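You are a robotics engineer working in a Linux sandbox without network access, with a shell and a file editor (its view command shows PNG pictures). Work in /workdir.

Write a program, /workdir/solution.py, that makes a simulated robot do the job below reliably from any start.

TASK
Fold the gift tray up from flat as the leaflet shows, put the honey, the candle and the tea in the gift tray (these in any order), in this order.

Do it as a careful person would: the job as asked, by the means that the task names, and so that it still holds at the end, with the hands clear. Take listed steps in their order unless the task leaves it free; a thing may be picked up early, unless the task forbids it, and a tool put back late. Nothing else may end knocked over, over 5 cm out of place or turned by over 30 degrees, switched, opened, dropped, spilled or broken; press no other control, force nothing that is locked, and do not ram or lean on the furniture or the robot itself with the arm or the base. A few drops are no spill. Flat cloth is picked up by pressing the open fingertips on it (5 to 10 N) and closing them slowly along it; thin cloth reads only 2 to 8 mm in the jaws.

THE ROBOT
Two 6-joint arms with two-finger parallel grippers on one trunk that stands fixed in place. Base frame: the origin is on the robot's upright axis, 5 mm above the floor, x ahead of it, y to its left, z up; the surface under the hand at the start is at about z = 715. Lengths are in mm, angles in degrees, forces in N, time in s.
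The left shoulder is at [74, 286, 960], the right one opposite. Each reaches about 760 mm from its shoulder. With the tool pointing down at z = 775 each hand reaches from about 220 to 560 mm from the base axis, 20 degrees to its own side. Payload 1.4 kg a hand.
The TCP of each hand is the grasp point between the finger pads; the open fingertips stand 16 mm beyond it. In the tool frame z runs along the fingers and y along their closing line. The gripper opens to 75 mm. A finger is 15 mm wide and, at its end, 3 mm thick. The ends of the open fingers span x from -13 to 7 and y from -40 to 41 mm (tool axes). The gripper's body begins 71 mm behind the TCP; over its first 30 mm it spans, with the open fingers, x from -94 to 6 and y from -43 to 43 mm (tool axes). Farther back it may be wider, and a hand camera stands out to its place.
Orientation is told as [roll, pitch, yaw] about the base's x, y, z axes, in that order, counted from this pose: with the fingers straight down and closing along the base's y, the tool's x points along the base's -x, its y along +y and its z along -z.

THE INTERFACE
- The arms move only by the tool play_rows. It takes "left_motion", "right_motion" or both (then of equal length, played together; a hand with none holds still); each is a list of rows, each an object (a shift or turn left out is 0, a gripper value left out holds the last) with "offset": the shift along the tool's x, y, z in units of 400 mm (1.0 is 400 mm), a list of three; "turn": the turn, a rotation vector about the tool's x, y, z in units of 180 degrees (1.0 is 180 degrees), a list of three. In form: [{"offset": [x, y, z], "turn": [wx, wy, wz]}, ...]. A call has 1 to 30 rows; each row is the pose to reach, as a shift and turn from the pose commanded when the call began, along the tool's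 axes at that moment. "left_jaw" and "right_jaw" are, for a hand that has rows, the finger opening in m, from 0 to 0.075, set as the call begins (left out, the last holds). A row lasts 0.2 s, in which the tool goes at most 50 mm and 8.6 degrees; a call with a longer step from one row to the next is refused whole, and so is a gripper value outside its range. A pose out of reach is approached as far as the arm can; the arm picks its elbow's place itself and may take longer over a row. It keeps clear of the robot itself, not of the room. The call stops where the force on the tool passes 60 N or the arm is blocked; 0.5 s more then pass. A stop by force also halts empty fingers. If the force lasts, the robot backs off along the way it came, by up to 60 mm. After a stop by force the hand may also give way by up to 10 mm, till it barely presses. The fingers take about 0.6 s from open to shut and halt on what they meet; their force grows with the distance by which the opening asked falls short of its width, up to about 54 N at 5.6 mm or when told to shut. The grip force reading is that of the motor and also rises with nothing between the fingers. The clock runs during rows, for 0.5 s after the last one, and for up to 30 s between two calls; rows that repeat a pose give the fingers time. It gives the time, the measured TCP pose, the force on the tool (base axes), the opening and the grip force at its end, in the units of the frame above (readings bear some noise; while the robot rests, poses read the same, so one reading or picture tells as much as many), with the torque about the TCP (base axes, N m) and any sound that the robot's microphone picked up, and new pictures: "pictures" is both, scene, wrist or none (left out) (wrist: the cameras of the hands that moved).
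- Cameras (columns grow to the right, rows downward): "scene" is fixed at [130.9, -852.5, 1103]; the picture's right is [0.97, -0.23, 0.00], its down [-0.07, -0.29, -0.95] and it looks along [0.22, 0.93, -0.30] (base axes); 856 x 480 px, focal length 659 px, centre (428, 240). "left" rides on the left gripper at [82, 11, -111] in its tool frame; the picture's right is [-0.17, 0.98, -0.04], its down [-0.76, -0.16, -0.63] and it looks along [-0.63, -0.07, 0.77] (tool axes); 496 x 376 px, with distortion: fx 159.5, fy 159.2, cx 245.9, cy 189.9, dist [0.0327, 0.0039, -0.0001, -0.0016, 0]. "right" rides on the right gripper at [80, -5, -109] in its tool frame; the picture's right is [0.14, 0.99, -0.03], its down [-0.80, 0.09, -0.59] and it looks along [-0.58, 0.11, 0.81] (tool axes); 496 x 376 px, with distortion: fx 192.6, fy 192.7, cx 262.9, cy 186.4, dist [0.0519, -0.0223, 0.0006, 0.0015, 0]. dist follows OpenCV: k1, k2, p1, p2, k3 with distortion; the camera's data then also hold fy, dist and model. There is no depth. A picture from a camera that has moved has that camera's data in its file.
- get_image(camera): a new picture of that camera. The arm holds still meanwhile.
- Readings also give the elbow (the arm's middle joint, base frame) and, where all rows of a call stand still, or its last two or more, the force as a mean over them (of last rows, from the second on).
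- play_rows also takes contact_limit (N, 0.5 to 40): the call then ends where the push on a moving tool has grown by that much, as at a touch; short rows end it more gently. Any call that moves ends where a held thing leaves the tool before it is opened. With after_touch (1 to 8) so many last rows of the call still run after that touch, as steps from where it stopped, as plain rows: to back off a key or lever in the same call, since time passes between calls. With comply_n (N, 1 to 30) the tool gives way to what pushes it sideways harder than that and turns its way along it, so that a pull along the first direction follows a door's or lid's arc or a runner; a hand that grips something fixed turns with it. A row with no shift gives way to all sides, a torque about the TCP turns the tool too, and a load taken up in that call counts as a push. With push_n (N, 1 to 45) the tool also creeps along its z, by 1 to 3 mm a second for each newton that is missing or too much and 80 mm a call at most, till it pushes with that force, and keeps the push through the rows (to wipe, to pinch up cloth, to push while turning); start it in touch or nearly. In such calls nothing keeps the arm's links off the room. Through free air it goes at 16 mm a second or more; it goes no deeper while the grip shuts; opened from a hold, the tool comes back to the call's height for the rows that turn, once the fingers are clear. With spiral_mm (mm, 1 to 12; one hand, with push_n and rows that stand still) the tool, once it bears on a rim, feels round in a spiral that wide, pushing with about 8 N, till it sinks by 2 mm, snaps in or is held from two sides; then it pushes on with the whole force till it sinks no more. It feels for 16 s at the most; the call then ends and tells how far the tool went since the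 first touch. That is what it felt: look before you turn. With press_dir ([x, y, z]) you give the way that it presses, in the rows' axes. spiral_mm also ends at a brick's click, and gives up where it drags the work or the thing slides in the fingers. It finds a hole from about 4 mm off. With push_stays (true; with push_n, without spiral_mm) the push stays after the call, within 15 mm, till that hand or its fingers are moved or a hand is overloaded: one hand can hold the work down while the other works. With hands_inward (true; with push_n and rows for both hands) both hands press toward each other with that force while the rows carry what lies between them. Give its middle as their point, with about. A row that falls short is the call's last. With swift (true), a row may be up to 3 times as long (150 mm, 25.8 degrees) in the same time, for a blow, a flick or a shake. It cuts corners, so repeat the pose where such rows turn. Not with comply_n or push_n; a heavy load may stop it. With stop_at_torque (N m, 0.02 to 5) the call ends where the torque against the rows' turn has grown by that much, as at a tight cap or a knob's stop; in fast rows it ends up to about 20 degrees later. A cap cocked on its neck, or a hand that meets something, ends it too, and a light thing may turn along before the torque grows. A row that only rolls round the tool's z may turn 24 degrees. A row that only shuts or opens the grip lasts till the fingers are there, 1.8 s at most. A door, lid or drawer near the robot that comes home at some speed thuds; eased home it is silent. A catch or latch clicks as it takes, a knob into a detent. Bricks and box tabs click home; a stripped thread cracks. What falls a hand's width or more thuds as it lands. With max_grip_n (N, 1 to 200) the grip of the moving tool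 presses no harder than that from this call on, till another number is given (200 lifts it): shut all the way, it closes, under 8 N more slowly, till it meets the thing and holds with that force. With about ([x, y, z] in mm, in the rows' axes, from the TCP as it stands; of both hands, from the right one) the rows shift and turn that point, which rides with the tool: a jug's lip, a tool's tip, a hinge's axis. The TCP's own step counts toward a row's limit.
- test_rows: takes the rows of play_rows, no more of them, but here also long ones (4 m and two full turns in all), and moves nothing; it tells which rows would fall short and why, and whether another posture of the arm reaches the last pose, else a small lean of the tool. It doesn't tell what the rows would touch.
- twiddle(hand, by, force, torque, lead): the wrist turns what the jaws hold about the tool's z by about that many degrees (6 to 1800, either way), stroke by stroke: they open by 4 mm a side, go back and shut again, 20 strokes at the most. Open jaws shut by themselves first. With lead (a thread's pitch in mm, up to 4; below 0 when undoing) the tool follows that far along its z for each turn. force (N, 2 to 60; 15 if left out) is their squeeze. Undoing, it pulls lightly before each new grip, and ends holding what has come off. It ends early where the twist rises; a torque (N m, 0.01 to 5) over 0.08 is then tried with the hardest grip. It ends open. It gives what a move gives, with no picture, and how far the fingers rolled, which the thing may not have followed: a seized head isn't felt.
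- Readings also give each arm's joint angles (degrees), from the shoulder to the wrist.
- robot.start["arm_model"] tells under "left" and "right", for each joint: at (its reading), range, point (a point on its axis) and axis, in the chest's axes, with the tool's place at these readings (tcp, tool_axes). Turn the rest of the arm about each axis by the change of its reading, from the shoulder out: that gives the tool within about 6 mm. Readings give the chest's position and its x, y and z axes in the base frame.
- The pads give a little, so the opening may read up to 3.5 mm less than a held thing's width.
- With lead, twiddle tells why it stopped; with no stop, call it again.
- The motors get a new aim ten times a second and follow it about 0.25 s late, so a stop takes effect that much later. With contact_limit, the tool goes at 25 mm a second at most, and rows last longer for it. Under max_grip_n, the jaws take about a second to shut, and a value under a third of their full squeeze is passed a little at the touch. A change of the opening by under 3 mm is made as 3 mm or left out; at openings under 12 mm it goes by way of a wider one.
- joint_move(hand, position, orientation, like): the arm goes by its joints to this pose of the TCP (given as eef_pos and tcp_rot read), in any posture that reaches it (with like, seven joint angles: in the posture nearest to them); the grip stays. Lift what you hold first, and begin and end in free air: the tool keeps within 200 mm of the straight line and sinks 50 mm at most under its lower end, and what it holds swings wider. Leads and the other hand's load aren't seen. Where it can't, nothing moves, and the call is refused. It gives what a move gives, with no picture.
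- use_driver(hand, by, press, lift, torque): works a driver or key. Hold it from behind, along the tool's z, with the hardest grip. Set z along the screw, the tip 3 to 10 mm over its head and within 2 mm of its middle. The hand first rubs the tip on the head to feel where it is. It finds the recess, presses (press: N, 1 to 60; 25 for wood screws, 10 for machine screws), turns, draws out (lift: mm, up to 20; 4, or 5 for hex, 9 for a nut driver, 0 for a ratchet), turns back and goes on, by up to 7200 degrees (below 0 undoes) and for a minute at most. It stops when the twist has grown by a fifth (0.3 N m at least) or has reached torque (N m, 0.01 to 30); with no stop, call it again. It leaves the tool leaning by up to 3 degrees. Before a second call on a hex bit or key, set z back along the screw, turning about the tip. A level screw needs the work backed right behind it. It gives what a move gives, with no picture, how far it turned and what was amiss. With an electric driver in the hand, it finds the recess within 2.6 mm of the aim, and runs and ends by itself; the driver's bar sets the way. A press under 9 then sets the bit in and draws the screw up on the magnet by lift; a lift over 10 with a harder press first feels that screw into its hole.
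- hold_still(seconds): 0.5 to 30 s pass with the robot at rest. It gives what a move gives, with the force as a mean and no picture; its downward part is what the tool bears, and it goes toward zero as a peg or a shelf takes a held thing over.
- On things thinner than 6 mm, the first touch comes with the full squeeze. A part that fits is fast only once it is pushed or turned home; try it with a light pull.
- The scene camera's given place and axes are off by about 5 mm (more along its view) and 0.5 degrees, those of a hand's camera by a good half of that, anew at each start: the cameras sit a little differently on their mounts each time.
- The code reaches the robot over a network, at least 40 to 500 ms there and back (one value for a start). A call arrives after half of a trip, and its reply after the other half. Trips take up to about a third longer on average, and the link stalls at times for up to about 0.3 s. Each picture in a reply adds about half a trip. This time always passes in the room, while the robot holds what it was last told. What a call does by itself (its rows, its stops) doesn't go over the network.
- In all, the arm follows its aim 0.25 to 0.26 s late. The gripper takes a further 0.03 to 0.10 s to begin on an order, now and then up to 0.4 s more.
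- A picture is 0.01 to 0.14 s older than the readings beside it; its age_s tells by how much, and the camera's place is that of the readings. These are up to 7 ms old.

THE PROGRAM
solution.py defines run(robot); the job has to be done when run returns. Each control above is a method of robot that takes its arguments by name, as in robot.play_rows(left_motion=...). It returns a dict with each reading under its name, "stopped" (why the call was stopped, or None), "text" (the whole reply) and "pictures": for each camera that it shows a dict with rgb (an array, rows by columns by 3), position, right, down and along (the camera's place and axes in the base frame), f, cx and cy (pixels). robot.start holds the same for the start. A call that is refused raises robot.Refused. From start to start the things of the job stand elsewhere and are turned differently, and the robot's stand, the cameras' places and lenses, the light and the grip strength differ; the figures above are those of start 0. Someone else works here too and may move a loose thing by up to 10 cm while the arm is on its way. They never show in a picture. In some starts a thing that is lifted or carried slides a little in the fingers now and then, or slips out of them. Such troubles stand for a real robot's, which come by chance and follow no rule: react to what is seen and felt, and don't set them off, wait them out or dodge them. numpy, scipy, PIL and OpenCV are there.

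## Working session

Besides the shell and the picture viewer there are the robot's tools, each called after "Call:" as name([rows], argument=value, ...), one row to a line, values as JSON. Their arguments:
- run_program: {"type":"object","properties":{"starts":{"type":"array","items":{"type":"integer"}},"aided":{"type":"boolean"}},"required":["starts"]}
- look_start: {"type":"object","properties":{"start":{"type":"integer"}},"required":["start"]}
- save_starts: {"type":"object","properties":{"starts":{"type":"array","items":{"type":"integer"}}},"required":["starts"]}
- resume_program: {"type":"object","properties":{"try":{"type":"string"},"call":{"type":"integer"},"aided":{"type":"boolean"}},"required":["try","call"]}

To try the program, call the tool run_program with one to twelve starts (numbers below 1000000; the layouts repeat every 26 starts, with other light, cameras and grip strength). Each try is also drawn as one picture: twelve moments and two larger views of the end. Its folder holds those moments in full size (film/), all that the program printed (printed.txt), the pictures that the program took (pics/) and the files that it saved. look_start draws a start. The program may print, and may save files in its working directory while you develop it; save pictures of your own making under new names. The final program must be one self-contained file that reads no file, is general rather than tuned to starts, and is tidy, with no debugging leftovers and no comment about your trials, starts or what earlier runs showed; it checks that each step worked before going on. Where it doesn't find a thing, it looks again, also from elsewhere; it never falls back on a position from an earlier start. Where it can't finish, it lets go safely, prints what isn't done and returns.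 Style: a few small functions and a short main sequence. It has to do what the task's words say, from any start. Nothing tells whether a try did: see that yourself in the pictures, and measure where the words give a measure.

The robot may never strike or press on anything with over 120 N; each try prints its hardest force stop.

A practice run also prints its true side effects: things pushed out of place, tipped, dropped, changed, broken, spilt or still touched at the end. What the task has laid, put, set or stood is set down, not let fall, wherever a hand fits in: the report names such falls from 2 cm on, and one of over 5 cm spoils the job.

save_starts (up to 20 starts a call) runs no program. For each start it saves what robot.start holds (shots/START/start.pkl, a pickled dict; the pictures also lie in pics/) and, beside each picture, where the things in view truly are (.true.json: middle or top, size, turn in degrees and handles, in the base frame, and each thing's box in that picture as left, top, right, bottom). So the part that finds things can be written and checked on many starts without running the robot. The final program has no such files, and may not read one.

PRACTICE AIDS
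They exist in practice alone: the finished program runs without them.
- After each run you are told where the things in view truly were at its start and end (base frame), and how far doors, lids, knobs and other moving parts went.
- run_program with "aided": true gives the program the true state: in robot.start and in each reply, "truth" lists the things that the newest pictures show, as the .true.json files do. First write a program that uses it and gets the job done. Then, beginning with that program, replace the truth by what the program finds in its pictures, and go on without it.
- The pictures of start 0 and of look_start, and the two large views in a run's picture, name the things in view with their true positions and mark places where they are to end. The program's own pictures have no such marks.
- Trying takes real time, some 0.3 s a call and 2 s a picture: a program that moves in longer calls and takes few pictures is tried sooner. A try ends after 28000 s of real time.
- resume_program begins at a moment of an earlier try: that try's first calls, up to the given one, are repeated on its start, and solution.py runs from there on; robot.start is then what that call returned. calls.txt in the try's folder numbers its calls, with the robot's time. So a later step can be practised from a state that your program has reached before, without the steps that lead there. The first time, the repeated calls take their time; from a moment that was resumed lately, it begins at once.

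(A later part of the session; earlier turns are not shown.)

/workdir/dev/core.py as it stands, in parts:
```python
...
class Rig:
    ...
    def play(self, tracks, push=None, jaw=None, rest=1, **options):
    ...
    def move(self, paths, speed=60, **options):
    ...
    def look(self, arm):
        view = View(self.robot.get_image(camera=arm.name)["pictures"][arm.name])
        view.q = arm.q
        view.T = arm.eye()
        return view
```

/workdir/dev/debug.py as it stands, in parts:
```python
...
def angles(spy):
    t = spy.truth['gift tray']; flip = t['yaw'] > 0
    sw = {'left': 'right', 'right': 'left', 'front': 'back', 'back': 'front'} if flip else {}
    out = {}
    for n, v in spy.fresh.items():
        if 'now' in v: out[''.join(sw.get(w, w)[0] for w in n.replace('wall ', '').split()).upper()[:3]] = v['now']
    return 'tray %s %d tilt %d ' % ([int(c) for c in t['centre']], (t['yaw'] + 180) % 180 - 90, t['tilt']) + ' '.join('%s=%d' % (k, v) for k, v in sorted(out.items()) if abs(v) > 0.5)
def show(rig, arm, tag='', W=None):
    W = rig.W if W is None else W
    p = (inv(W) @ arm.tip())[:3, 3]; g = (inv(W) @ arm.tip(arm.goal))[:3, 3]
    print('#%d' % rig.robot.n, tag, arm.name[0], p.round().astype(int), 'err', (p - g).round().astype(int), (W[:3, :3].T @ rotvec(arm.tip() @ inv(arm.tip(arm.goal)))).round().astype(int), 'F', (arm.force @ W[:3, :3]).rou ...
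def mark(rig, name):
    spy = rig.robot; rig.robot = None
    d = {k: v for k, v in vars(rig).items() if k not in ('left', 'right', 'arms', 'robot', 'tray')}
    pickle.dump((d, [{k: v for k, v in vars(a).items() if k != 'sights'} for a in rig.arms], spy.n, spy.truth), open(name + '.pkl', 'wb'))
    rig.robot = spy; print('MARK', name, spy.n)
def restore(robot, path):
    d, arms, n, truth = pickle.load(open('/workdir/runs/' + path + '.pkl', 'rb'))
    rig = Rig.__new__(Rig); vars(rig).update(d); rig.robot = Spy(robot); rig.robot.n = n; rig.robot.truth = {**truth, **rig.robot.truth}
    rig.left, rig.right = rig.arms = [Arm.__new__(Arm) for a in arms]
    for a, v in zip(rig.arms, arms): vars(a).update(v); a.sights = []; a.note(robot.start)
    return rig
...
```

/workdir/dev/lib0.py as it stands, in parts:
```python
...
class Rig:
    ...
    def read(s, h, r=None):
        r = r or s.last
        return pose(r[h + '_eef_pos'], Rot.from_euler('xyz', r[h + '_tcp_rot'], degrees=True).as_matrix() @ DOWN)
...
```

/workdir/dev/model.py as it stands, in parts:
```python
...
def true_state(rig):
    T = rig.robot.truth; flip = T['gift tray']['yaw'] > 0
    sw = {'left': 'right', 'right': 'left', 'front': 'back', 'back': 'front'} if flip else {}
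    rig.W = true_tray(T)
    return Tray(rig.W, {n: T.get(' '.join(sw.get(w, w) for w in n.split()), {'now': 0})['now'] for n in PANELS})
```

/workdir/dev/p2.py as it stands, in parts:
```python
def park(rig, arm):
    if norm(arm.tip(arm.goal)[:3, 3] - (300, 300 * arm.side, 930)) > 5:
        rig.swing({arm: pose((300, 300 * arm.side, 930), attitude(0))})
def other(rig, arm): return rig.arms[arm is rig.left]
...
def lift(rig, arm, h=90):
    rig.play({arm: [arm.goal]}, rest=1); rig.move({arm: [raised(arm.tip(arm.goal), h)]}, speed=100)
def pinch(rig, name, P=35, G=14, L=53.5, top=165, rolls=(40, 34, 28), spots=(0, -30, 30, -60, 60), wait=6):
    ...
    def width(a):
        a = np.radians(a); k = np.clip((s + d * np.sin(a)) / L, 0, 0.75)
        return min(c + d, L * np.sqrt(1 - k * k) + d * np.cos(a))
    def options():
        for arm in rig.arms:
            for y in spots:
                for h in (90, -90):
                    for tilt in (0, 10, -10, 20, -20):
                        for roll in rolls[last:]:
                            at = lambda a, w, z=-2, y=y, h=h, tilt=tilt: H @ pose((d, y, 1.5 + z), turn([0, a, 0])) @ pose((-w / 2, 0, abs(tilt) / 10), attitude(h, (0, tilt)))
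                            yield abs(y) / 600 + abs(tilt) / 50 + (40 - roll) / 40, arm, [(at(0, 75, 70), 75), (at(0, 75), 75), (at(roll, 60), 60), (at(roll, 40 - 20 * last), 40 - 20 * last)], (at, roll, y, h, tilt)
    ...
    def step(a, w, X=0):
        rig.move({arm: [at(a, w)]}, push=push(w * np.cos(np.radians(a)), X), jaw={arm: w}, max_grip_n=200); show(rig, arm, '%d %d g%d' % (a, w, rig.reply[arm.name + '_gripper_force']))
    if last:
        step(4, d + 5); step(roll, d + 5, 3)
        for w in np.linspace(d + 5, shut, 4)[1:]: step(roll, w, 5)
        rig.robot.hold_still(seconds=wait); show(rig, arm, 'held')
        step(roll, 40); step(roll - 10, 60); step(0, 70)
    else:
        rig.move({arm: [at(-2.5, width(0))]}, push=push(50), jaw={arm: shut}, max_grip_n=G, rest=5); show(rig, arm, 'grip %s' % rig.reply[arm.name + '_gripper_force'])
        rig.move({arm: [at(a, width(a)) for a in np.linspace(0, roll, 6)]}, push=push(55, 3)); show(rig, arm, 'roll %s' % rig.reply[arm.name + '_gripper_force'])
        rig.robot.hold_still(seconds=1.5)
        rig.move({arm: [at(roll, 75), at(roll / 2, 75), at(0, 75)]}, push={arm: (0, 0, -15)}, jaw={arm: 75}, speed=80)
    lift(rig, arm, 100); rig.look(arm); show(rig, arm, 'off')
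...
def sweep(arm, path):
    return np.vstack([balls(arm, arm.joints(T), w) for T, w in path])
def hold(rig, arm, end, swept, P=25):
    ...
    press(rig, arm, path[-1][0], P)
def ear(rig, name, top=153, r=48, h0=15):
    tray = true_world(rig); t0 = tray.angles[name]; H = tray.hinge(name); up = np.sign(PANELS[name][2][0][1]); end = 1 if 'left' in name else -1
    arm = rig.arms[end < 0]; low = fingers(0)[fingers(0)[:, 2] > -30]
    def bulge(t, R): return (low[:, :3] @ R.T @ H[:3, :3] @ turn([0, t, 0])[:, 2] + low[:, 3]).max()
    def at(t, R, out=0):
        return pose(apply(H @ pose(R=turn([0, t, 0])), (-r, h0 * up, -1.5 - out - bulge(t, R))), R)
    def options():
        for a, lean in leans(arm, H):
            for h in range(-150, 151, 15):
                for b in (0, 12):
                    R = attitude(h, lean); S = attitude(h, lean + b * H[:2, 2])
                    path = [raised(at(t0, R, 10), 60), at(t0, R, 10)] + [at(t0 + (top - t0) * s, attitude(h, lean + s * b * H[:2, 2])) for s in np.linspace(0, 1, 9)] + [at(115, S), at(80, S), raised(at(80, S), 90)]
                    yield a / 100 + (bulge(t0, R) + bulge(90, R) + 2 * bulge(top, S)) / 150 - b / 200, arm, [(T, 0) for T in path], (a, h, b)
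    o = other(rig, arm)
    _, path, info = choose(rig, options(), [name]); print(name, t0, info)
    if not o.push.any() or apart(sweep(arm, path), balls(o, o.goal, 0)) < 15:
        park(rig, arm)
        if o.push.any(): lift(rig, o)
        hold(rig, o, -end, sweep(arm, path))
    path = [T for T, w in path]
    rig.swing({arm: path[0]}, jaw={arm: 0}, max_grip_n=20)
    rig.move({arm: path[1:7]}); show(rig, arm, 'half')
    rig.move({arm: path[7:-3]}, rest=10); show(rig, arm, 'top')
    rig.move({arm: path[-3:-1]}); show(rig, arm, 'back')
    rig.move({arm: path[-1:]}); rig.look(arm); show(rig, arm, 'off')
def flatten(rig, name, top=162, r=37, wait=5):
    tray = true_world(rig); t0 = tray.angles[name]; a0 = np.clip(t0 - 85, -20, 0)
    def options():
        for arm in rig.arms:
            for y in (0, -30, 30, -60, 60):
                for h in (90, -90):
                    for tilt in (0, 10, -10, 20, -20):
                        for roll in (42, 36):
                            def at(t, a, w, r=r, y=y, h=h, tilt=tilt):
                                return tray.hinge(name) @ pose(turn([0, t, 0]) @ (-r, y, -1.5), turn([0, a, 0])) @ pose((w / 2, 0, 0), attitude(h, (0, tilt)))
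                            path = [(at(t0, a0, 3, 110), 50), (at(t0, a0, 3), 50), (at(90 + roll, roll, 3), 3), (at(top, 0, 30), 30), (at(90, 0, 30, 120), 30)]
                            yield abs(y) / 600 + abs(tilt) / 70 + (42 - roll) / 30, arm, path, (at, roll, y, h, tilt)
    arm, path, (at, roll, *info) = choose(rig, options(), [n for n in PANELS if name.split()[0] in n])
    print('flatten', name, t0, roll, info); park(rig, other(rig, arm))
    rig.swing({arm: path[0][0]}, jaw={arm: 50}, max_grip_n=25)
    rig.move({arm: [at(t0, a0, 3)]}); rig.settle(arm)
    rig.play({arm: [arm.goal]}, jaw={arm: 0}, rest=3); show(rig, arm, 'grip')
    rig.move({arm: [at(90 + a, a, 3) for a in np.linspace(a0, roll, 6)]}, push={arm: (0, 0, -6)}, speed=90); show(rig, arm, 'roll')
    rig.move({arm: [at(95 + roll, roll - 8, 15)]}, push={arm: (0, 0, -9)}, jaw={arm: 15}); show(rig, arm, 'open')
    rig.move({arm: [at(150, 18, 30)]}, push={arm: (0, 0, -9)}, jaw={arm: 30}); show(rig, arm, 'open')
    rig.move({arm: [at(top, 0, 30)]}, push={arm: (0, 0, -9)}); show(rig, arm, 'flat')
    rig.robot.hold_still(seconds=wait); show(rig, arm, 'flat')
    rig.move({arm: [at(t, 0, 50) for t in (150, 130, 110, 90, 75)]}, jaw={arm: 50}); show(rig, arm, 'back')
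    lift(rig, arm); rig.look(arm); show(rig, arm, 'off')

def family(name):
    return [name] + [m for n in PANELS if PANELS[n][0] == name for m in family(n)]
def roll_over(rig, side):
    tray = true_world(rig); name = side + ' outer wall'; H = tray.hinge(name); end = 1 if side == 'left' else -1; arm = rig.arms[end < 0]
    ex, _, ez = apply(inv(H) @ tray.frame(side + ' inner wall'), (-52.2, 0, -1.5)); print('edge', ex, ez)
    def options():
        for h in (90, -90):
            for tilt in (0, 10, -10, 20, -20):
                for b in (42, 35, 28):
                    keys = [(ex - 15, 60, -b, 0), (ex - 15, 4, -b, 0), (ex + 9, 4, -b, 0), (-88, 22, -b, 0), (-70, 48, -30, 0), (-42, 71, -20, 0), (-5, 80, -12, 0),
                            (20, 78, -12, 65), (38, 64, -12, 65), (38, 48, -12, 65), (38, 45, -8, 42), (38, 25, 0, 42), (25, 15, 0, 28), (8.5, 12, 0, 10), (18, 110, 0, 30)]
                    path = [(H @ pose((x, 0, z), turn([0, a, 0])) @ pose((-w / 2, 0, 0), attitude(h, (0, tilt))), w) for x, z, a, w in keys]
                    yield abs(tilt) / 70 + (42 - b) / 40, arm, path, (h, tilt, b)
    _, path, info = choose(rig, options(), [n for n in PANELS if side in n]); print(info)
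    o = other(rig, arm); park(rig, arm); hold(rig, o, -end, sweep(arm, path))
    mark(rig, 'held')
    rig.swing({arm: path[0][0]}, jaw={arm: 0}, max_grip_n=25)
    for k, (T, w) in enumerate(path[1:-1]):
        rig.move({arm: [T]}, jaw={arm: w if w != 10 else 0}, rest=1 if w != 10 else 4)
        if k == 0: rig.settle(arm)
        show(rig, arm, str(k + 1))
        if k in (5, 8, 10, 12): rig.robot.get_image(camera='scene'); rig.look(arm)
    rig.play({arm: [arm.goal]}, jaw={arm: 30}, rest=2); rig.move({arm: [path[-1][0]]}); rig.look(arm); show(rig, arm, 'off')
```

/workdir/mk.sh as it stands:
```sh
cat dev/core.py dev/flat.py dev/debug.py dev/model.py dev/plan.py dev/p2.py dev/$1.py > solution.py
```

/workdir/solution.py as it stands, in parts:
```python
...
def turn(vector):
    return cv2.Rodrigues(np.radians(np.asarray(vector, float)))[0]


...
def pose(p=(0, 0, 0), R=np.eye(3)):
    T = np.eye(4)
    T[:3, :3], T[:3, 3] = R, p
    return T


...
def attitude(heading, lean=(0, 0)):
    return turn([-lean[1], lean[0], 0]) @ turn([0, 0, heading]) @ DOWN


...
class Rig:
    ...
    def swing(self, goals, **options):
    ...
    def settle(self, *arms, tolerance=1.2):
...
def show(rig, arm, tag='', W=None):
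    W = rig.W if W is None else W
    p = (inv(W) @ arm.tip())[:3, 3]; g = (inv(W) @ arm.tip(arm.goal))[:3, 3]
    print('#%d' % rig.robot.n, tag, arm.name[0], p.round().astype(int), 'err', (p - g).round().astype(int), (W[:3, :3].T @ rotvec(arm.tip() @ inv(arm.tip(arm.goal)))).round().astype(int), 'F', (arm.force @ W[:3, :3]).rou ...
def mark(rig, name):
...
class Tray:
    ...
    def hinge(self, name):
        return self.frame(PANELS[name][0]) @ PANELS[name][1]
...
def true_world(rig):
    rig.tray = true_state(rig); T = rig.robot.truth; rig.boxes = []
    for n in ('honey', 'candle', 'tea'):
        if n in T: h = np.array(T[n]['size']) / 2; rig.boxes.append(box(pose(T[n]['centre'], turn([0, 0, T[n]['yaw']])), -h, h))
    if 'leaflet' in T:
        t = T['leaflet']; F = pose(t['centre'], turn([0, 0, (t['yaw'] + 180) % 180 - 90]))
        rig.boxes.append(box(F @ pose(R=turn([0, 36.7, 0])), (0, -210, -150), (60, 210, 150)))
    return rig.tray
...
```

```bash
cd /workdir; sed -n 1,30p runs/028_start9/printed.txt | cut -c1-150
```

```text
   choose right cost 0.20 
front wall 69.8 d 50 34 [-30, 90, 0]
#169 press r [-56 -25   0] err [-2  5  1] [1 0 0] F [ 0  1 36] w 74.6 tray [356, 17, 718] -12 tilt 0 BW=71 FW=69
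#170 4 55 g0 r [-50 -26   4] err [-6  4  1] [0 0 0] F [-2  4 36] w 54.3 tray [350, 18, 718] -12 tilt 0 BW=70 FW=87
#171 34 55 g0 r [-46 -28  18] err [-6  2  2] [0 2 1] F [-2  9 28] w 53.3 tray [350, 18, 718] -12 tilt 0 BW=70 FW=109
#172 34 43 g0 r [-40 -27  18] err [-5  3  5] [0 1 2] F [-4 10 28] w 42.4 tray [350, 18, 718] -12 tilt 0 BW=70 FW=122
#173 34 31 g4 r [-36 -26  15] err [-6  4  6] [0 1 2] F [-1 12 30] w 32.0 tray [350, 18, 718] -12 tilt 0 BW=70 FW=138 LFE=-6 RFE=-6
#174 34 20 g7 r [-37 -27  15] err [-12   3   8] [0 4 0] F [-2 12 28] w 21.3 tray [350, 17, 718] -12 tilt 0 BW=70 FW=146 LFE=-20 RFE=-20
#175 held r [-37 -27  15] err [-12   3   8] [0 4 0] F [-2 12 28] w 21.3 tray [350, 17, 718] -12 tilt 0 BW=70 FW=152 LFE=-49 RFE=-49
#176 34 40 g0 r [-45 -26  19] err [-12   4   7] [2 3 1] F [ 5  9 27] w 39.5 tray [350, 17, 718] -12 tilt 0 BW=70 FW=121 LFE=-24 RFE=-24
#177 24 60 g0 r [-54 -27  20] err [-10   3   7] [1 3 1] F [ 3  7 29] w 58.5 tray [350, 17, 718] -12 tilt 0 BW=70 FW=94 LFE=-24 RFE=-24
#178 0 70 g0 r [-64 -28   5] err [-12   2   4] [1 3 1] F [ 1  4 33] w 69.4 tray [350, 17, 718] -12 tilt 0 BW=70 FW=89 LFE=-24 RFE=-24
#181 off r [-50 -29 102] err [1 1 1] [0 0 0] F [ 1  2 -1] w 69.7 tray [350, 17, 718] -12 tilt 0 BW=70 FW=89 LFE=-24 RFE=-24
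   choose right cost 0.15 card 1.0
back wall 70.9 d 50 34 [0, -90, 0]
#188 press r [54  2  0] err [0 2 0] [0 0 0] F [-2  0 38] w 74.4 tray [350, 17, 718] -12 tilt 0 BW=70 FW=89 LFE=-24 RFE=-24
#189 4 55 g0 r [49  3  6] err [5 3 3] [ 1 -1  0] F [ 5  6 31] w 55.1 tray [355, 16, 718] -13 tilt 0 BW=88 FW=89 LFE=-24 RFE=-24
#190 34 55 g0 r [44  4 20] err [5 4 4] [1 0 1] F [ 6  1 34] w 53.8 tray [355, 16, 718] -13 tilt 0 BW=110 FW=89 LFE=-24 RFE=-24
#191 34 43 g0 r [39  4 16] err [4 4 3] [ 1 -1  1] F [ 5  0 41] w 41.9 tray [355, 16, 718] -13 tilt 0 BW=123 FW=89 LFE=-24 RFE=-24
#192 34 31 g3 r [35  4 14] err [5 4 4] [ 1 -1  1] F [ 7  0 40] w 32.5 tray [355, 16, 718] -13 tilt 0 BW=140 FW=89 LBE=-11 LFE=-24 RBE=-11 RFE=-24
#193 34 20 g13 r [35  4 13] err [10  4  6] [ 0 -4  0] F [ 3  1 37] w 22.4 tray [354, 16, 718] -13 tilt 0 BW=149 FW=89 LBE=-27 LFE=-24 RBE=-27 RFE=-24
#194 held r [35  4 13] err [10  4  6] [ 0 -4  0] F [ 3  1 37] w 22.4 tray [354, 16, 718] -13 tilt 0 BW=152 FW=89 LBE=-52 LFE=-24 RBE=-52 RFE=-24
#195 34 40 g0 r [44  2 18] err [11  2  5] [ 0 -4  0] F [ 0  0 30] w 38.5 tray [354, 16, 718] -13 tilt 0 BW=123 FW=89 LBE=-26 LFE=-24 RBE=-26 RFE=-24
#196 24 60 g0 r [54  1 17] err [10  1  4] [-1 -4 -1] F [-1  0 36] w 58.2 tray [354, 16, 718] -13 tilt 0 BW=96 FW=89 LBE=-26 LFE=-24 RBE=-26 RFE=-24
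#197 0 70 g0 r [62  2  3] err [11  2  2] [-1 -3  0] F [ 1  1 35] w 69.7 tray [354, 16, 718] -13 tilt 0 BW=90 FW=89 LBE=-26 LFE=-24 RBE=-26 RFE=-24
#200 off r [54 -2 99] err [ 3 -2 -2] [0 0 0] F [ 0  0 -2] w 70.2 tray [354, 16, 718] -13 tilt 0 BW=90 FW=89 LBE=-26 LFE=-24 RBE=-26 RFE=-24
MARK walls 200
   choose left cost 0.09 card 1.4
left back ear -26.5 (0, 45, 12)
   choose right cost 0.30 card 1.3 other 1.1
```

```bash
cd /workdir && python3 - <<'E'
s=open('dev/p2.py').read()
s=s.replace("(-r, h0 * up, -1.5 - out","(-r, np.interp(t, (0, 65, 90, 150), (12, 26, 24, 14)) * up, -1.5 - out").replace("def ear(rig, name, top=153, r=48, h0=15)","def ear(rig, name, top=156, r=48)")
a=s.index("    rig.move({arm: [at(90 + a, a, 3) for a in"); b=s.index("def family")
s=s[:a]+'''    rig.move({arm: [at(96, 6, 3)]}, push={arm: (0, 0, -4)}, rest=10); show(rig, arm, 'roll')
    rig.play({arm: [arm.goal]}, jaw={arm: 40}, rest=2)
    lift(rig, arm); rig.look(arm); show(rig, arm, 'off')
'''+s[b:]
s=s.replace("(at(90 + roll, roll, 3), 3), (at(top, 0, 30), 30), (at(90, 0, 30, 120), 30)]","]")
open('dev/p2.py','w').write(s)
E
cat > dev/e15.py <<'E'
def run(robot):
    rig = restore(robot, '028_start9/walls'); L, R = rig.arms; W = rig.W
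    for k in range(3):
        if true_state(rig).angles['left inner wall'] < 12: pinch(rig, 'left inner wall', L=52.2, spots=(0,))
    mark(rig, 'lifted')
    ear(rig, 'left back ear'); ear(rig, 'left front ear'); lift(rig, R)
    mark(rig, 'left')
    flatten(rig, 'back wall')
    roll_over(rig, 'left')
E
sh mk.sh e15
```

```text
(no output)
```

Call:
resume_program(try="028_start9", call=200, aided=true)

```text
start 9: the program ran to its end; ended at 508 s after 105 calls; force stops 0; side effects: gift is still touched; picture: runs/029_start9/film.png
truly, at the start (base frame, mm): gift tray middle [353.0, 17.0, 718.0], turned -99.0 degrees; honey middle [322.0, 348.0, 748.0], turned -45.0 degrees; gift tray inside top [357.0, 16.0, 719.0], turned -99.0 degrees; candle middle [386.0, -283.0, 753.0], turned -118.0 degrees; tea middle [491.0, -239.0, 755.0], turned 45.0 degrees; gift tray right wall top middle [328.0, -141.0, 718.0], turned to 0.0 degrees (shut 90.0, open 0.0); gift tray right inner wall middle [324.0, -170.0, 718.0], turned to 0.0 degrees (shut 90.0, open 0.0); gift tray right outer wall middle [333.0, -112.0, 718.0], turned to 0.0 degrees (shut 90.0, open 0.0); gift tray left front ear middle [283.0, 159.0, 718.0], turned to 0.0 degrees (shut 90.0, open 0.0); gift tray right back ear middle [424.0, -125.0, 718.0], turned to 0.0 degrees (shut 90.0, open 0.0); gift tray left outer wall middle [373.0, 145.0, 718.0], turned to 0.0 degrees (shut 90.0, open 0.0); gift tray front wall middle [261.0, 31.0, 718.0], turned to 0.0 degrees (shut 90.0, open 0.0); gift tray left wall top middle [378.0, 175.0, 718.0], turned to 0.0 degrees (shut 90.0, open 0.0); gift tray left inner wall middle [383.0, 204.0, 718.0], turned to 0.0 degrees (shut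 90.0, open 0.0); gift tray right front ear middle [242.0, -97.0, 718.0], turned to 0.0 degrees (shut 90.0, open 0.0); gift tray left back ear middle [464.0, 131.0, 718.0], turned to 0.0 degrees (shut 90.0, open 0.0)
truly, at the end (base frame, mm): gift tray middle [350.0, 21.0, 718.0], turned -103.0 degrees; honey middle [322.0, 348.0, 748.0], turned -45.0 degrees; gift tray inside top [354.0, 20.0, 719.0], turned -103.0 degrees; candle middle [386.0, -283.0, 753.0], turned -118.0 degrees; tea middle [491.0, -239.0, 755.0], turned 45.0 degrees; gift tray right outer wall middle [320.0, -105.0, 718.0], turned to 0.0 degrees (shut 90.0, open 0.0); gift tray back wall middle [415.0, 6.0, 745.0], turned to 90.3 degrees (shut 90.0, open 0.0); gift tray front wall middle [284.0, 37.0, 745.0], turned to 86.7 degrees (shut 90.0, open 0.0); gift tray right wall top middle [313.0, -134.0, 718.0], turned to 0.0 degrees (shut 90.0, open 0.0); gift tray right front ear middle [243.0, -83.0, 742.0], turned to -24.3 degrees (shut 90.0, open 0.0); gift tray left front ear middle [337.0, 130.0, 745.0], turned to 85.1 degrees (shut 90.0, open 0.0); gift tray left back ear middle [411.0, 115.0, 743.0], turned to 79.3 degrees (shut 90.0, open 0.0); gift tray right inner wall middle [306.0, -163.0, 718.0], turned to 0.0 degrees (shut 90.0, open 0.0); gift tray left outer wall middle [381.0, 148.0, 718.0], turned to -0.0 degrees (shut 90.0, open 0.0); gift tray left wall top middle [388.0, 177.0, 719.0], turned to 23.5 degrees (shut 90.0, open 0.0); gift tray left inner wall middle [394.0, 202.0, 732.0], turned to 2.2 degrees (shut 90.0, open 0.0)
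truly, parts that move: gift tray right wall top turns from 90 (shut) to 0 (open) degrees: 0 at the start, 0 to 0 on the way, 0 at the end; gift tray right inner wall turns from 90 (shut) to 0 (open) degrees: 0 at the start, 0 to 0 on the way, 0 at the end; gift tray right outer wall turns from 90 (shut) to 0 (open) degrees: 0 at the start, 0 to 0.2 on the way, 0 at the end; gift tray left front ear turns from 90 (shut) to 0 (open) degrees: 0 at the start, -49.8 to 155.2 on the way, 85.1 at the end; gift tray right back ear turns from 90 (shut) to 0 (open) degrees: 0 at the start, -52.4 to 0 on the way, -26.5 at the end; gift tray left outer wall turns from 90 (shut) to 0 (open) degrees: 0 at the start, -0.1 to 3.9 on the way, -0 at the end; gift tray front wall turns from 90 (shut) to 0 (open) degrees: 0 at the start, 0 to 152.2 on the way, 86.7 at the end; gift tray left wall top turns from 90 (shut) to 0 (open) degrees: 0 at the start, 0 to 28.3 on the way, 23.5 at the end
 [ 63  -1 130] err [ 1 -1  2] [0 0 0] F [ 1  1 -2] w 39.8 tray [350, 21, 718] -13 tilt 0 BW=90 FW=86 LBE=79 LFE=85 LT=1 RBE=-26 RFE=-24
edge -112.11291651350493 -0.7176579136955683
   choose left cost 0.00 things 0.9
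(90, 0, 42)
   choose right cost 0.05 
hold (0, 65, 0, -60)
#280 press r [ -2 -64   0] err [-2  1 -1] [0 0 0] F [ 1  1 29] w 0.0 tray [350, 21, 718] -13 tilt 0 BW=90 FW=86 LBE=79 LFE=85 LT=1 RBE=-26 RFE=-24
MARK held 280
#282 1 l [  0 231   5] err [ 0  0 -1] [0 0 0] F [-3 -2  2] w 0.0 tray [350, 21, 718] -13 tilt 0 BW=90 FW=86 LBE=79 LT=1 RBE=-26 RFE=-24
#283 2 l [ -5 211   3] err [-5  5 -2] [1 1 0] F [ 2  6 -1] w 0.0 tray [350, 21, 718] -13 tilt 0 BW=90 FW=86 LFE=85 RBE=-26 RFE=-24
#284 3 l [ -5 209  15] err [-5 18 -8] [3 0 0] F [ 0  8 -2] w 0.0 tray [350, 21, 718] -13 tilt 0 BW=90 FW=86 LBE=79 LFE=85 LIW=3 LOW=2 LT=4 RBE=-26 RFE=-24
#285 4 l [ -4 190  48] err [-4 17 -2] [3 1 0] F [2 6 0] w 0.0 tray [350, 21, 718] -13 tilt 0 BW=90 FW=86 LBE=79 LFE=85 LIW=17 LOW=3 LT=28 RBE=-26 RFE=-24
#286 5 l [ -3 143  72] err [-3 -2  0] [0 1 0] F [ 1  0 -2] w 0.0 tray [350, 21, 718] -13 tilt 0 BW=90 FW=86 LBE=79 LFE=85 LIW=2 LT=23 RBE=-26 RFE=-24
#287 6 l [ -1 107  80] err [-1 -1 -2] [0 0 0] F [ 0  0 -2] w 0.0 tray [350, 21, 718] -13 tilt 0 BW=90 FW=86 LBE=79 LFE=85 LIW=2 LT=23 RBE=-26 RFE=-24
#290 7 l [ -1 116  72] err [-1  1 -1] [0 0 0] F [ 0 -1  1] w 65.0 tray [350, 21, 718] -13 tilt 0 BW=90 FW=86 LBE=79 LFE=85 LIW=2 LT=23 RBE=-26 RFE=-24
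#291 8 l [-2 97 57] err [-2  0 -1] [0 0 0] F [0 0 1] w 65.0 tray [350, 21, 718] -13 tilt 0 BW=90 FW=86 LBE=79 LFE=85 LIW=2 LT=23 RBE=-26 RFE=-24
#292 9 l [-3 97 41] err [-3  0 -2] [0 1 0] F [0 1 1] w 65.0 tray [350, 21, 718] -13 tilt 0 BW=90 FW=86 LBE=79 LFE=85 LIW=2 LT=23 RBE=-26 RFE=-24
#295 10 l [-2 84 43] err [-2 -2  0] [0 0 0] F [-3  1  1] w 45.0 tray [350, 21, 718] -13 tilt 0 BW=90 FW=86 LBE=79 LFE=85 LIW=2 LT=23 RBE=-26 RFE=-24
#296 11 l [-1 86 33] err [ 0 -1  7] [0 0 0] F [-4  1  4] w 41.9 tray [350, 21, 718] -13 tilt 0 BW=92 FW=86 LBE=80 LFE=85 LIW=2 LT=23 RBE=-26 RFE=-24
#299 12 l [ 0 93 32] err [ 0  0 15] [1 0 0] F [ 0 -3 13] w 29.6 tray [350, 21, 718] -13 tilt 0 BW=92 FW=86 LBE=81 LFE=85 LIW=2 LT=23 RBE=-26 RFE=-24
#300 13 l [  0 105  32] err [ 0  6 19] [1 1 0] F [ 1  0 16] w 2.1 tray [350, 21, 718] -13 tilt 0 BW=92 FW=86 LBE=81 LFE=84 LIW=2 LT=23 RBE=-26 RFE=-24
#305 off l [ -1 104 111] err [-1  4 -1] [1 0 0] F [ 0 -1 -2] w 30.2 tray [350, 21, 718] -13 tilt 0 BW=90 FW=86 LBE=79 LFE=85 LT=23 RBE=-26 RFE=-24
```

```bash
cd /workdir; sed -n 1,34p runs/029_start9/printed.txt | grep -v choose | sed 's/tray.*tilt 0//; s/RBE.*//' | cut -c1-150
```

```text
left inner wall 0.0 d 17 40 [0, 90, -20]
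#207 press l [  1 183   3] err [1 0 1] [ 0 -1  0] F [-3 -1 46] w 74.6  BW=90 FW=89 LBE=-26 LFE=-24 
#208 grip 15.7 l [  1 182   3] err [1 2 1] [ 0 -1  0] F [-4  0 45] w 74.1  BW=90 FW=89 LBE=-26 LFE=-24 
#209 roll 0.0 l [  0 152  12] err [  0 -18 -12] [-4  1 -1] F [ 4  0 31] w 19.5  BW=90 FW=89 LBE=-26 LFE=-24 LT=0 RFE=-24
#214 off l [  5 185 104] err [5 2 1] [-1 -1  0] F [ 0 -1 -2] w 74.9  BW=90 FW=89 LBE=-26 LFE=-24 LT=0 
left inner wall 0.0 d 17 40 [0, 90, -20]
#219 press l [  0 182   3] err [ 0 -1  1] [0 0 0] F [-4 -2 45] w 74.9  BW=90 FW=89 LBE=-26 LFE=-24 LT=0 
#220 grip 15.1 l [ -1 181   3] err [-1  0  1] [ 0  0 -1] F [-5 -1 46] w 74.6  BW=90 FW=89 LBE=-26 LFE=-24 LT=0 
#221 roll 0.0 l [ -1 149  10] err [ -1 -20 -13] [-5  2 -1] F [ 2  0 31] w 15.6  BW=90 FW=89 LBE=-26 LFE=-24 LT=1 
#226 off l [  2 184 104] err [2 1 1] [-1  0  0] F [ 0  0 -1] w 74.9  BW=90 FW=89 LBE=-26 LFE=-24 LT=1 
left inner wall 0.4 d 17 40 [0, 90, -20]
#231 press l [  0 183   3] err [ 0 -1  1] [-1  0  0] F [-3 -2 46] w 74.9  BW=90 FW=89 LBE=-26 LFE=-24 LT=1 
#232 grip 15.6 l [ -1 181   3] err [-1  0  1] [ 0  0 -1] F [-4 -1 46] w 74.6  BW=90 FW=89 LBE=-26 LFE=-24 LT=1 
#233 roll 0.0 l [ -1 155  15] err [ -1 -14  -8] [-3  2 -1] F [ 3  0 32] w 30.7  BW=90 FW=89 LBE=-26 LFE=-24 LT=1 RFE=-24
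#238 off l [  2 185 105] err [2 1 1] [-1  0  0] F [ 0  0 -2] w 74.9  BW=90 FW=89 LBE=-26 LFE=-24 LT=1 
MARK lifted 238
left back ear -26.5 (0, 45, 12)
hold (20, 65, 24, -30)
#246 press r [ 16 -64   2] err [-3  1  1] [1 0 1] F [-4 -7 38] w 0.0  BW=90 FW=89 LBE=-26 LFE=-24 LT=1 
#248 half l [ 28 133  25] err [ 1  4 -3] [1 0 0] F [4 0 0] w 0.0  BW=90 FW=89 LBE=58 LFE=-24 LT=1 
#249 top l [39 65 13] err [-2  6 -2] [1 1 0] F [-3  1  2] w 0.0  BW=86 FW=89 LBE=145 LFE=-24 LT=1 
#250 back l [ 17 119  24] err [-3  1 -3] [0 1 0] F [ 4 -1 -1] w 0.0  BW=85 FW=89 LBE=80 LFE=-24 LT=1 
#252 off l [ 21 119 115] err [ 0  1 -1] [0 0 0] F [ 0  0 -3] w 0.0  BW=85 FW=89 LBE=80 LFE=-24 LT=1 
left front ear -24.3 (0, 75, 12)
#254 half l [-32 130  27] err [-4  0 -1] [0 1 0] F [-3  2  1] w 0.0  BW=85 FW=91 LBE=80 LFE=59 LT=1 
#255 top l [-45  64  16] err [-4  5  0] [1 1 0] F [0 1 2] w 0.0  BW=85 FW=91 LBE=80 LFE=155 LT=1 
#256 back l [-24 119  25] err [-3  1 -2] [0 1 0] F [ 3 -1 -2] w 0.0  BW=85 FW=86 LBE=80 LFE=85 LT=1 
#258 off l [-22 119 115] err [-1  2 -2] [0 1 0] F [ 0 -1 -2] w 0.0  BW=85 FW=86 LBE=80 LFE=85 LT=1 
```

```bash
cd /workdir && python3 - <<'E'
s=open('dev/p2.py').read()
s=s.replace("""(-42, 71, -20, 0), (-5, 80, -12, 0),
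                            (20, 78, -12, 65), (38, 64, -12, 65), (38, 48, -12, 65), (38, 45, -8, 42), (38, 25, 0, 42)""","""(-38, 62, -22, 0), (-2, 67, -18, 0),
                            (20, 66, -15, 0), (40, 62, -12, 65), (40, 45, -12, 65), (38, 22, 0, 45)""").replace("(-88, 22, -b, 0), (-70, 48, -30, 0)","(-86, 20, -b, 0), (-66, 43, -30, 0)")
s=s.replace("""    o = other(rig, arm); park(rig, arm); hold(rig, o, -end, sweep(arm, path))
    mark(rig, 'held')
""","""    o = other(rig, arm)
    if not o.push.any(): park(rig, arm); hold(rig, o, -end, sweep(arm, path))
    mark(rig, 'held')
""")
s=s.replace("        if k in (5, 8, 10, 12): rig.robot.get_image(camera='scene'); rig.look(arm)\n","        if k in (5, 8, 10, 12): rig.robot.get_image(camera='scene'); rig.look(arm); mark(rig, 'k%d' % k)\n")
s=s.replace("""        rig.move({arm: [at(-2.5, width(0))]}, push=push(50), jaw={arm: shut}, max_grip_n=G, rest=5); show""","""        if t0 < 5: rig.move({arm: [at(-2.5, 67)]}, push=push(40), jaw={arm: 67}, max_grip_n=200); show(rig, arm, 'meet')
        rig.move({arm: [at(-2.5, width(0))]}, push=push(50), jaw={arm: shut}, max_grip_n=G, rest=3); show""").replace("for tilt in (0, 10, -10, 20, -20):\n                        for roll in rolls","for tilt in (0, 10, -10, 20, -20)[:1 if t0 < 5 else 5]:\n                        for roll in rolls")
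s+='''
def nudge(rig, side, b, w, top, F=9):
    tray = true_world(rig); H = tray.hinge(side + ' wall top'); arm = rig.arms[side == 'right']
    at = lambda t, r=59, z=0: H @ pose(turn([0, t, 0]) @ (-r, 0, z), turn([0, -b, 0])) @ pose((w / 2 if w else -2.5, 0, 0), attitude(90))
    rig.move({arm: [at(0, 66, 30), at(0, 65, 6)]}, jaw={arm: w}); rig.settle(arm)
    rig.move({arm: [at(0, 65, -2)]}, push={arm: (0, 0, -3)}, speed=25); show(rig, arm, 'down')
    rig.move({arm: [at(0, 59, -2)]}, push={arm: H[:3, :3] @ (F + 3, 0, -2)}, rest=2); show(rig, arm, 'in')
    for t in range(12, top + 1, 12):
        rig.move({arm: [at(t)]}, push={arm: H[:3, :3] @ turn([0, t, 0]) @ (F, 0, 1.3)}); show(rig, arm, 'up%d' % t)
    rig.move({arm: [at(t, 72), at(t / 2, 80)]})
'''
open('dev/p2.py','w').write(s)
E
cat > dev/e16.py <<'E'
def run(robot):
    rig = restore(robot, '029_start9/held'); L, R = rig.arms; W = rig.W
    rig.swing({L: W @ pose((0, 230, 70), attitude(0, (0, 25)))}); rig.look(L)
    for b, w in ((10, 20), (25, 20), (40, 20), (10, 0), (25, 0)): print(b, w); nudge(rig, 'left', b, w, 12)
    nudge(rig, 'left', 25, 20, 60); rig.look(L)
    roll_over(rig, 'left'); mark(rig, 'end')
E
sh mk.sh e16; sed -i "s/angles(rig.robot) if rig.robot.truth else ''/angles(rig.robot).split(' RBE')[0].split('tilt 0')[-1]/" solution.py
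```

```text
(no output)
```

Call:
resume_program(try="029_start9", call=280, aided=true)

```text
start 9: the program ran to its end; ended at 574 s after 74 calls; force stops 0; side effects: gift is still touched; picture: runs/030_start9/film.png
truly, at the start (base frame, mm): gift tray middle [353.0, 17.0, 718.0], turned -99.0 degrees; honey middle [322.0, 348.0, 748.0], turned -45.0 degrees; gift tray inside top [357.0, 16.0, 719.0], turned -99.0 degrees; candle middle [386.0, -283.0, 753.0], turned -118.0 degrees; tea middle [491.0, -239.0, 755.0], turned 45.0 degrees; gift tray right wall top middle [328.0, -141.0, 718.0], turned to 0.0 degrees (shut 90.0, open 0.0); gift tray right inner wall middle [324.0, -170.0, 718.0], turned to 0.0 degrees (shut 90.0, open 0.0); gift tray right outer wall middle [333.0, -112.0, 718.0], turned to 0.0 degrees (shut 90.0, open 0.0); gift tray left front ear middle [283.0, 159.0, 718.0], turned to 0.0 degrees (shut 90.0, open 0.0); gift tray right back ear middle [424.0, -125.0, 718.0], turned to 0.0 degrees (shut 90.0, open 0.0); gift tray left outer wall middle [373.0, 145.0, 718.0], turned to 0.0 degrees (shut 90.0, open 0.0); gift tray front wall middle [261.0, 31.0, 718.0], turned to 0.0 degrees (shut 90.0, open 0.0); gift tray left wall top middle [378.0, 175.0, 718.0], turned to 0.0 degrees (shut 90.0, open 0.0); gift tray left inner wall middle [383.0, 204.0, 718.0], turned to 0.0 degrees (shut 90.0, open 0.0); gift tray right front ear middle [242.0, -97.0, 718.0], turned to 0.0 degrees (shut 90.0, open 0.0); gift tray left back ear middle [464.0, 131.0, 718.0], turned to 0.0 degrees (shut 90.0, open 0.0)
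truly, at the end (base frame, mm): gift tray middle [350.0, 21.0, 718.0], turned -103.0 degrees; honey middle [322.0, 348.0, 748.0], turned -45.0 degrees; gift tray inside top [354.0, 20.0, 719.0], turned -103.0 degrees; candle middle [386.0, -283.0, 753.0], turned -118.0 degrees; tea middle [491.0, -239.0, 755.0], turned 45.0 degrees; gift tray left inner wall middle [377.0, 134.0, 783.0], turned to 30.5 degrees (shut 90.0, open 0.0); gift tray right outer wall middle [320.0, -106.0, 718.0], turned to 0.0 degrees (shut 90.0, open 0.0); gift tray left wall top middle [382.0, 153.0, 762.0], turned to 55.9 degrees (shut 90.0, open 0.0); gift tray back wall middle [417.0, 5.0, 745.0], turned to 86.3 degrees (shut 90.0, open 0.0); gift tray front wall middle [284.0, 37.0, 745.0], turned to 86.4 degrees (shut 90.0, open 0.0); gift tray right wall top middle [313.0, -135.0, 718.0], turned to 0.0 degrees (shut 90.0, open 0.0); gift tray right back ear middle [400.0, -121.0, 742.0], turned to -26.5 degrees (shut 90.0, open 0.0); gift tray right front ear middle [243.0, -84.0, 742.0], turned to -24.3 degrees (shut 90.0, open 0.0); gift tray left front ear middle [336.0, 129.0, 745.0], turned to 85.8 degrees (shut 90.0, open 0.0); gift tray left back ear middle [412.0, 112.0, 745.0], turned to 84.2 degrees (shut 90.0, open 0.0); gift tray left outer wall middle [378.0, 138.0, 739.0], turned to 50.6 degrees (shut 90.0, open 0.0)
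truly, parts that move: gift tray right wall top turns from 90 (shut) to 0 (open) degrees: 0 at the start, 0 to 0 on the way, 0 at the end; gift tray right inner wall turns from 90 (shut) to 0 (open) degrees: 0 at the start, 0 to 0 on the way, 0 at the end; gift tray right outer wall turns from 90 (shut) to 0 (open) degrees: 0 at the start, 0 to 0.1 on the way, 0 at the end; gift tray left front ear turns from 90 (shut) to 0 (open) degrees: 0 at the start, -24.3 to 155.2 on the way, 85.8 at the end; gift tray right back ear turns from 90 (shut) to 0 (open) degrees: 0 at the start, -26.5 to 0 on the way, -26.5 at the end; gift tray left outer wall turns from 90 (shut) to 0 (open) degrees: 0 at the start, -0.1 to 90.5 on the way, 50.6 at the end; gift tray front wall turns from 90 (shut) to 0 (open) degrees: 0 at the start, 0 to 91.1 on the way, 86.4 at the end; gift tray left wall top turns from 90 (shut) to 0 (open) degrees: 0 at the start, 0 to 98.9 on the way, 55.9 at the end
err [ 0 -2  2] [0 0 0] F [ 2 14  3] w 0.0  BW=90 FW=86 LBE=79
#318 up12 l [ -1 215   9] err [-1 -1 -3] [0 0 0] F [ 1  9 -2] w 0.0  BW=90 FW=86 LBE=79 LFE=85 LIW=3 LOW=1 LT=3
#321 down l [ -2 212   4] err [-2  0  0] [0 0 0] F [0 2 8] w 20.0  BW=90 FW=86 LBE=79 LFE=85 LIW=0 LT=0
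#322 in l [ -1 204   5] err [-1 -2  1] [0 0 0] F [ 0 13  2] w 20.8  BW=90 FW=86 LBE=79 LFE=85 LIW=0 LT=0
#323 up12 l [ -2 203  15] err [-2 -2 -3] [0 0 0] F [ 2 10 -2] w 20.5  BW=90 FW=86 LBE=79 LFE=85 LIW=2 LOW=3 LT=3
#324 up24 l [ -2 200  26] err [-2 -1 -4] [0 0 0] F [ 1 10  0] w 20.5  BW=90 FW=86 LBE=79 LFE=85 LIW=8 LOW=3 LT=9
#325 up36 l [ -1 197  34] err [-1  2 -7] [0 0 0] F [ 3 10  2] w 20.5  BW=90 FW=86 LBE=79 LFE=85 LIW=13 LOW=3 LT=13
#326 up48 l [ -1 190  42] err [-1  4 -8] [ 1  0 -1] F [3 8 1] w 20.3  BW=90 FW=86 LBE=79 LFE=85 LIW=14 LOW=1 LT=24
#327 up60 l [ -2 178  49] err [-2  1 -8] [ 1  0 -1] F [3 5 0] w 20.3  BW=90 FW=86 LBE=79 LFE=85 LIW=14 LT=43
edge -109.70363272499002 16.91092597258306
   choose left cost 0.00 things 0.9
(90, 0, 42)
MARK held 329
#334 1 l [ -2 228   4] err [-1  0 -1] [0 0 0] F [ 3  2 -3] w 0.0  BW=90 FW=86 LBE=79 LT=17
#335 2 l [ -2 205   6] err [-2  1  0] [0 0 0] F [ 3  2 -1] w 0.0  BW=90 FW=86 LBE=79 LFE=85 LIW=0 LT=18
#336 3 l [  0 194  22] err [0 5 1] [ 1 -1  0] F [ 1  5 -2] w 0.0  BW=90 FW=86 LBE=79 LFE=85 LIW=5 LOW=2 LT=29
#337 4 l [  1 174  45] err [1 5 1] [1 0 0] F [ 3  3 -1] w 0.0  BW=90 FW=86 LBE=79 LFE=85 LIW=11 LOW=10 LT=45
#338 5 l [  0 149  63] err [0 7 0] [1 0 0] F [3 3 1] w 0.0  BW=88 FW=86 LBE=80 LFE=85 LIW=11 LOW=25 LT=60
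#339 6 l [  0 111  69] err [0 6 1] [ 1 -1  0] F [-1  2  0] w 0.0  BW=85 FW=86 LBE=83 LFE=85 LIW=10 LOW=48 LT=77
MARK k5 341
#342 7 l [ 0 86 71] err [0 3 3] [0 0 0] F [-3  2  1] w 0.0  BW=84 FW=86 LBE=86 LFE=87 LIW=8 LOW=71 LT=72
#343 8 l [ 0 98 60] err [0 3 3] [0 0 0] F [ 0 -1  2] w 64.7  BW=84 FW=86 LBE=89 LFE=89 LIW=6 LOW=90 LT=66
#344 9 l [ 0 96 46] err [0 0 6] [0 0 0] F [0 0 4] w 64.7  BW=84 FW=86 LBE=89 LFE=89 LIW=9 LOW=90 LT=83
MARK k8 346
#347 10 l [ 0 89 33] err [ 0  1 10] [0 0 0] F [-4  2  5] w 45.5  BW=86 FW=86 LBE=91 LFE=90 LIW=26 LOW=90 LT=98
#348 11 l [ 0 91 25] err [ 0 -1  9] [-1  0  0] F [-3  0  6] w 28.1  BW=86 FW=86 LBE=90 LFE=89 LIW=45 LOW=90 LT=98
MARK k10 350
#351 12 l [ 0 96 24] err [ 1 -4 11] [-1  0  0] F [ 1 -1 10] w 19.5  BW=86 FW=86 LBE=89 LFE=89 LIW=61 LOW=89 LT=97
#354 off l [  1 102 114] err [1 1 2] [0 0 0] F [ 0  0 -1] w 30.4  BW=86 FW=86 LBE=84 LFE=85 LIW=30 LOW=50 LT=55
MARK end 354
```

```bash
cd /workdir; sed -n 1,30p runs/030_start9/printed.txt | grep -v choose | sed 's/BW=.*LFE=..//' | cut -c1-150
```

```text
10 20
#285 down l [ -2 211   1] err [-2 -1  0] [0 1 0] F [1 0 7] w 20.0   LT=1
#286 in l [ -1 203   2] err [-1 -2  0] [-1  0  0] F [ 2 14  5] w 20.8   LT=1
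#287 up12 l [ -2 203  14] err [-2 -1 -1] [-1  0  0] F [-2 11 -1] w 20.5   LIW=3 LOW=3 LT=4
25 20
#293 down l [  0 210   4] err [ 0 -2  0] [ 0  0 -1] F [-1  1  8] w 19.8   LIW=0 LT=0
#294 in l [  0 205   5] err [ 0 -2  1] [-1  0  0] F [ 1 14  4] w 20.8   LIW=0 LT=0
#295 up12 l [ -1 204  15] err [-1 -1 -3] [-1  0  0] F [ 2  9 -1] w 20.5   LIW=2 LOW=3 LT=2
40 20
#301 down l [ -1 214   7] err [-1  0  1] [0 0 0] F [-3  0  4] w 19.8  BW=90 FW=86 LBE=79 LIW=1 LT=0
#302 in l [ -1 206   8] err [-1 -1  2] [0 0 0] F [ 0 14  6] w 20.3   LIW=0 LT=0
#303 up12 l [ -2 206  15] err [-2 -1 -5] [0 0 0] F [ 2 10 -2] w 20.3   LIW=1 LOW=2 LT=1
10 0
#308 down l [  1 224  -1] err [1 0 0] [0 0 0] F [1 0 9] w 0.0  BW=90 FW=86 LBE=79 LIW=1 LT=1
#309 in l [  2 216   0] err [ 2 -2  0] [-1  0  0] F [ 3 14  4] w 0.0   LIW=0 LT=0
#310 up12 l [  1 215  13] err [ 1 -1  0] [-1  0  0] F [-1  9  0] w 0.0   LIW=4 LOW=3 LT=5
25 0
#316 down l [  0 226  -1] err [0 3 1] [1 0 0] F [0 1 9] w 0.0  BW=90 FW=86 LBE=79 LIW=0 LT=0
#317 in l [  0 216   1] err [ 0 -2  2] [0 0 0] F [ 2 14  3] w 0.0  BW=90 FW=86 LBE=79
#318 up12 l [ -1 215   9] err [-1 -1 -3] [0 0 0] F [ 1  9 -2] w 0.0   LIW=3 LOW=1 LT=3
#321 down l [ -2 212   4] err [-2  0  0] [0 0 0] F [0 2 8] w 20.0   LIW=0 LT=0
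#322 in l [ -1 204   5] err [-1 -2  1] [0 0 0] F [ 0 13  2] w 20.8   LIW=0 LT=0
#323 up12 l [ -2 203  15] err [-2 -2 -3] [0 0 0] F [ 2 10 -2] w 20.5   LIW=2 LOW=3 LT=3
#324 up24 l [ -2 200  26] err [-2 -1 -4] [0 0 0] F [ 1 10  0] w 20.5   LIW=8 LOW=3 LT=9
#325 up36 l [ -1 197  34] err [-1  2 -7] [0 0 0] F [ 3 10  2] w 20.5   LIW=13 LOW=3 LT=13
#326 up48 l [ -1 190  42] err [-1  4 -8] [ 1  0 -1] F [3 8 1] w 20.3   LIW=14 LOW=1 LT=24
#327 up60 l [ -2 178  49] err [-2  1 -8] [ 1  0 -1] F [3 5 0] w 20.3   LIW=14 LT=43
edge -109.70363272499002 16.91092597258306
(90, 0, 42)
```

```bash
cd /workdir && cat > dev/e16.py <<'E'
def run(robot):
    rig = restore(robot, '030_start9/k10'); L, R = rig.arms; W = rig.W; arm = L
    H = true_world(rig).hinge('left outer wall')
    at = lambda w, z, a=0: H @ pose((w / 2 - 1.5, 0, z), turn([0, a, 0]) @ attitude(90))
    for w in (20, 15, 10, 5):
        rig.move({arm: [at(max(w, 10), 20)]}, jaw={arm: w}, max_grip_n=200, rest=3); show(rig, arm, '%d g%d' % (w, rig.reply['left_gripper_force']))
    rig.robot.hold_still(seconds=3); rig.robot.get_image(camera='scene'); rig.look(arm); show(rig, arm, 'held')
    mark(rig, 'pinched')
    rig.play({arm: [arm.goal]}, jaw={arm: 35}, rest=2); rig.move({arm: [at(10, 120)]}); rig.look(arm); show(rig, arm, 'off')
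    mark(rig, 'end')
E
sh mk.sh e16; sed -i "s/angles(rig.robot) if rig.robot.truth else ''/angles(rig.robot).split(' RBE')[0].split('tilt 0')[-1]/" solution.py
```

```text
(no output)
```

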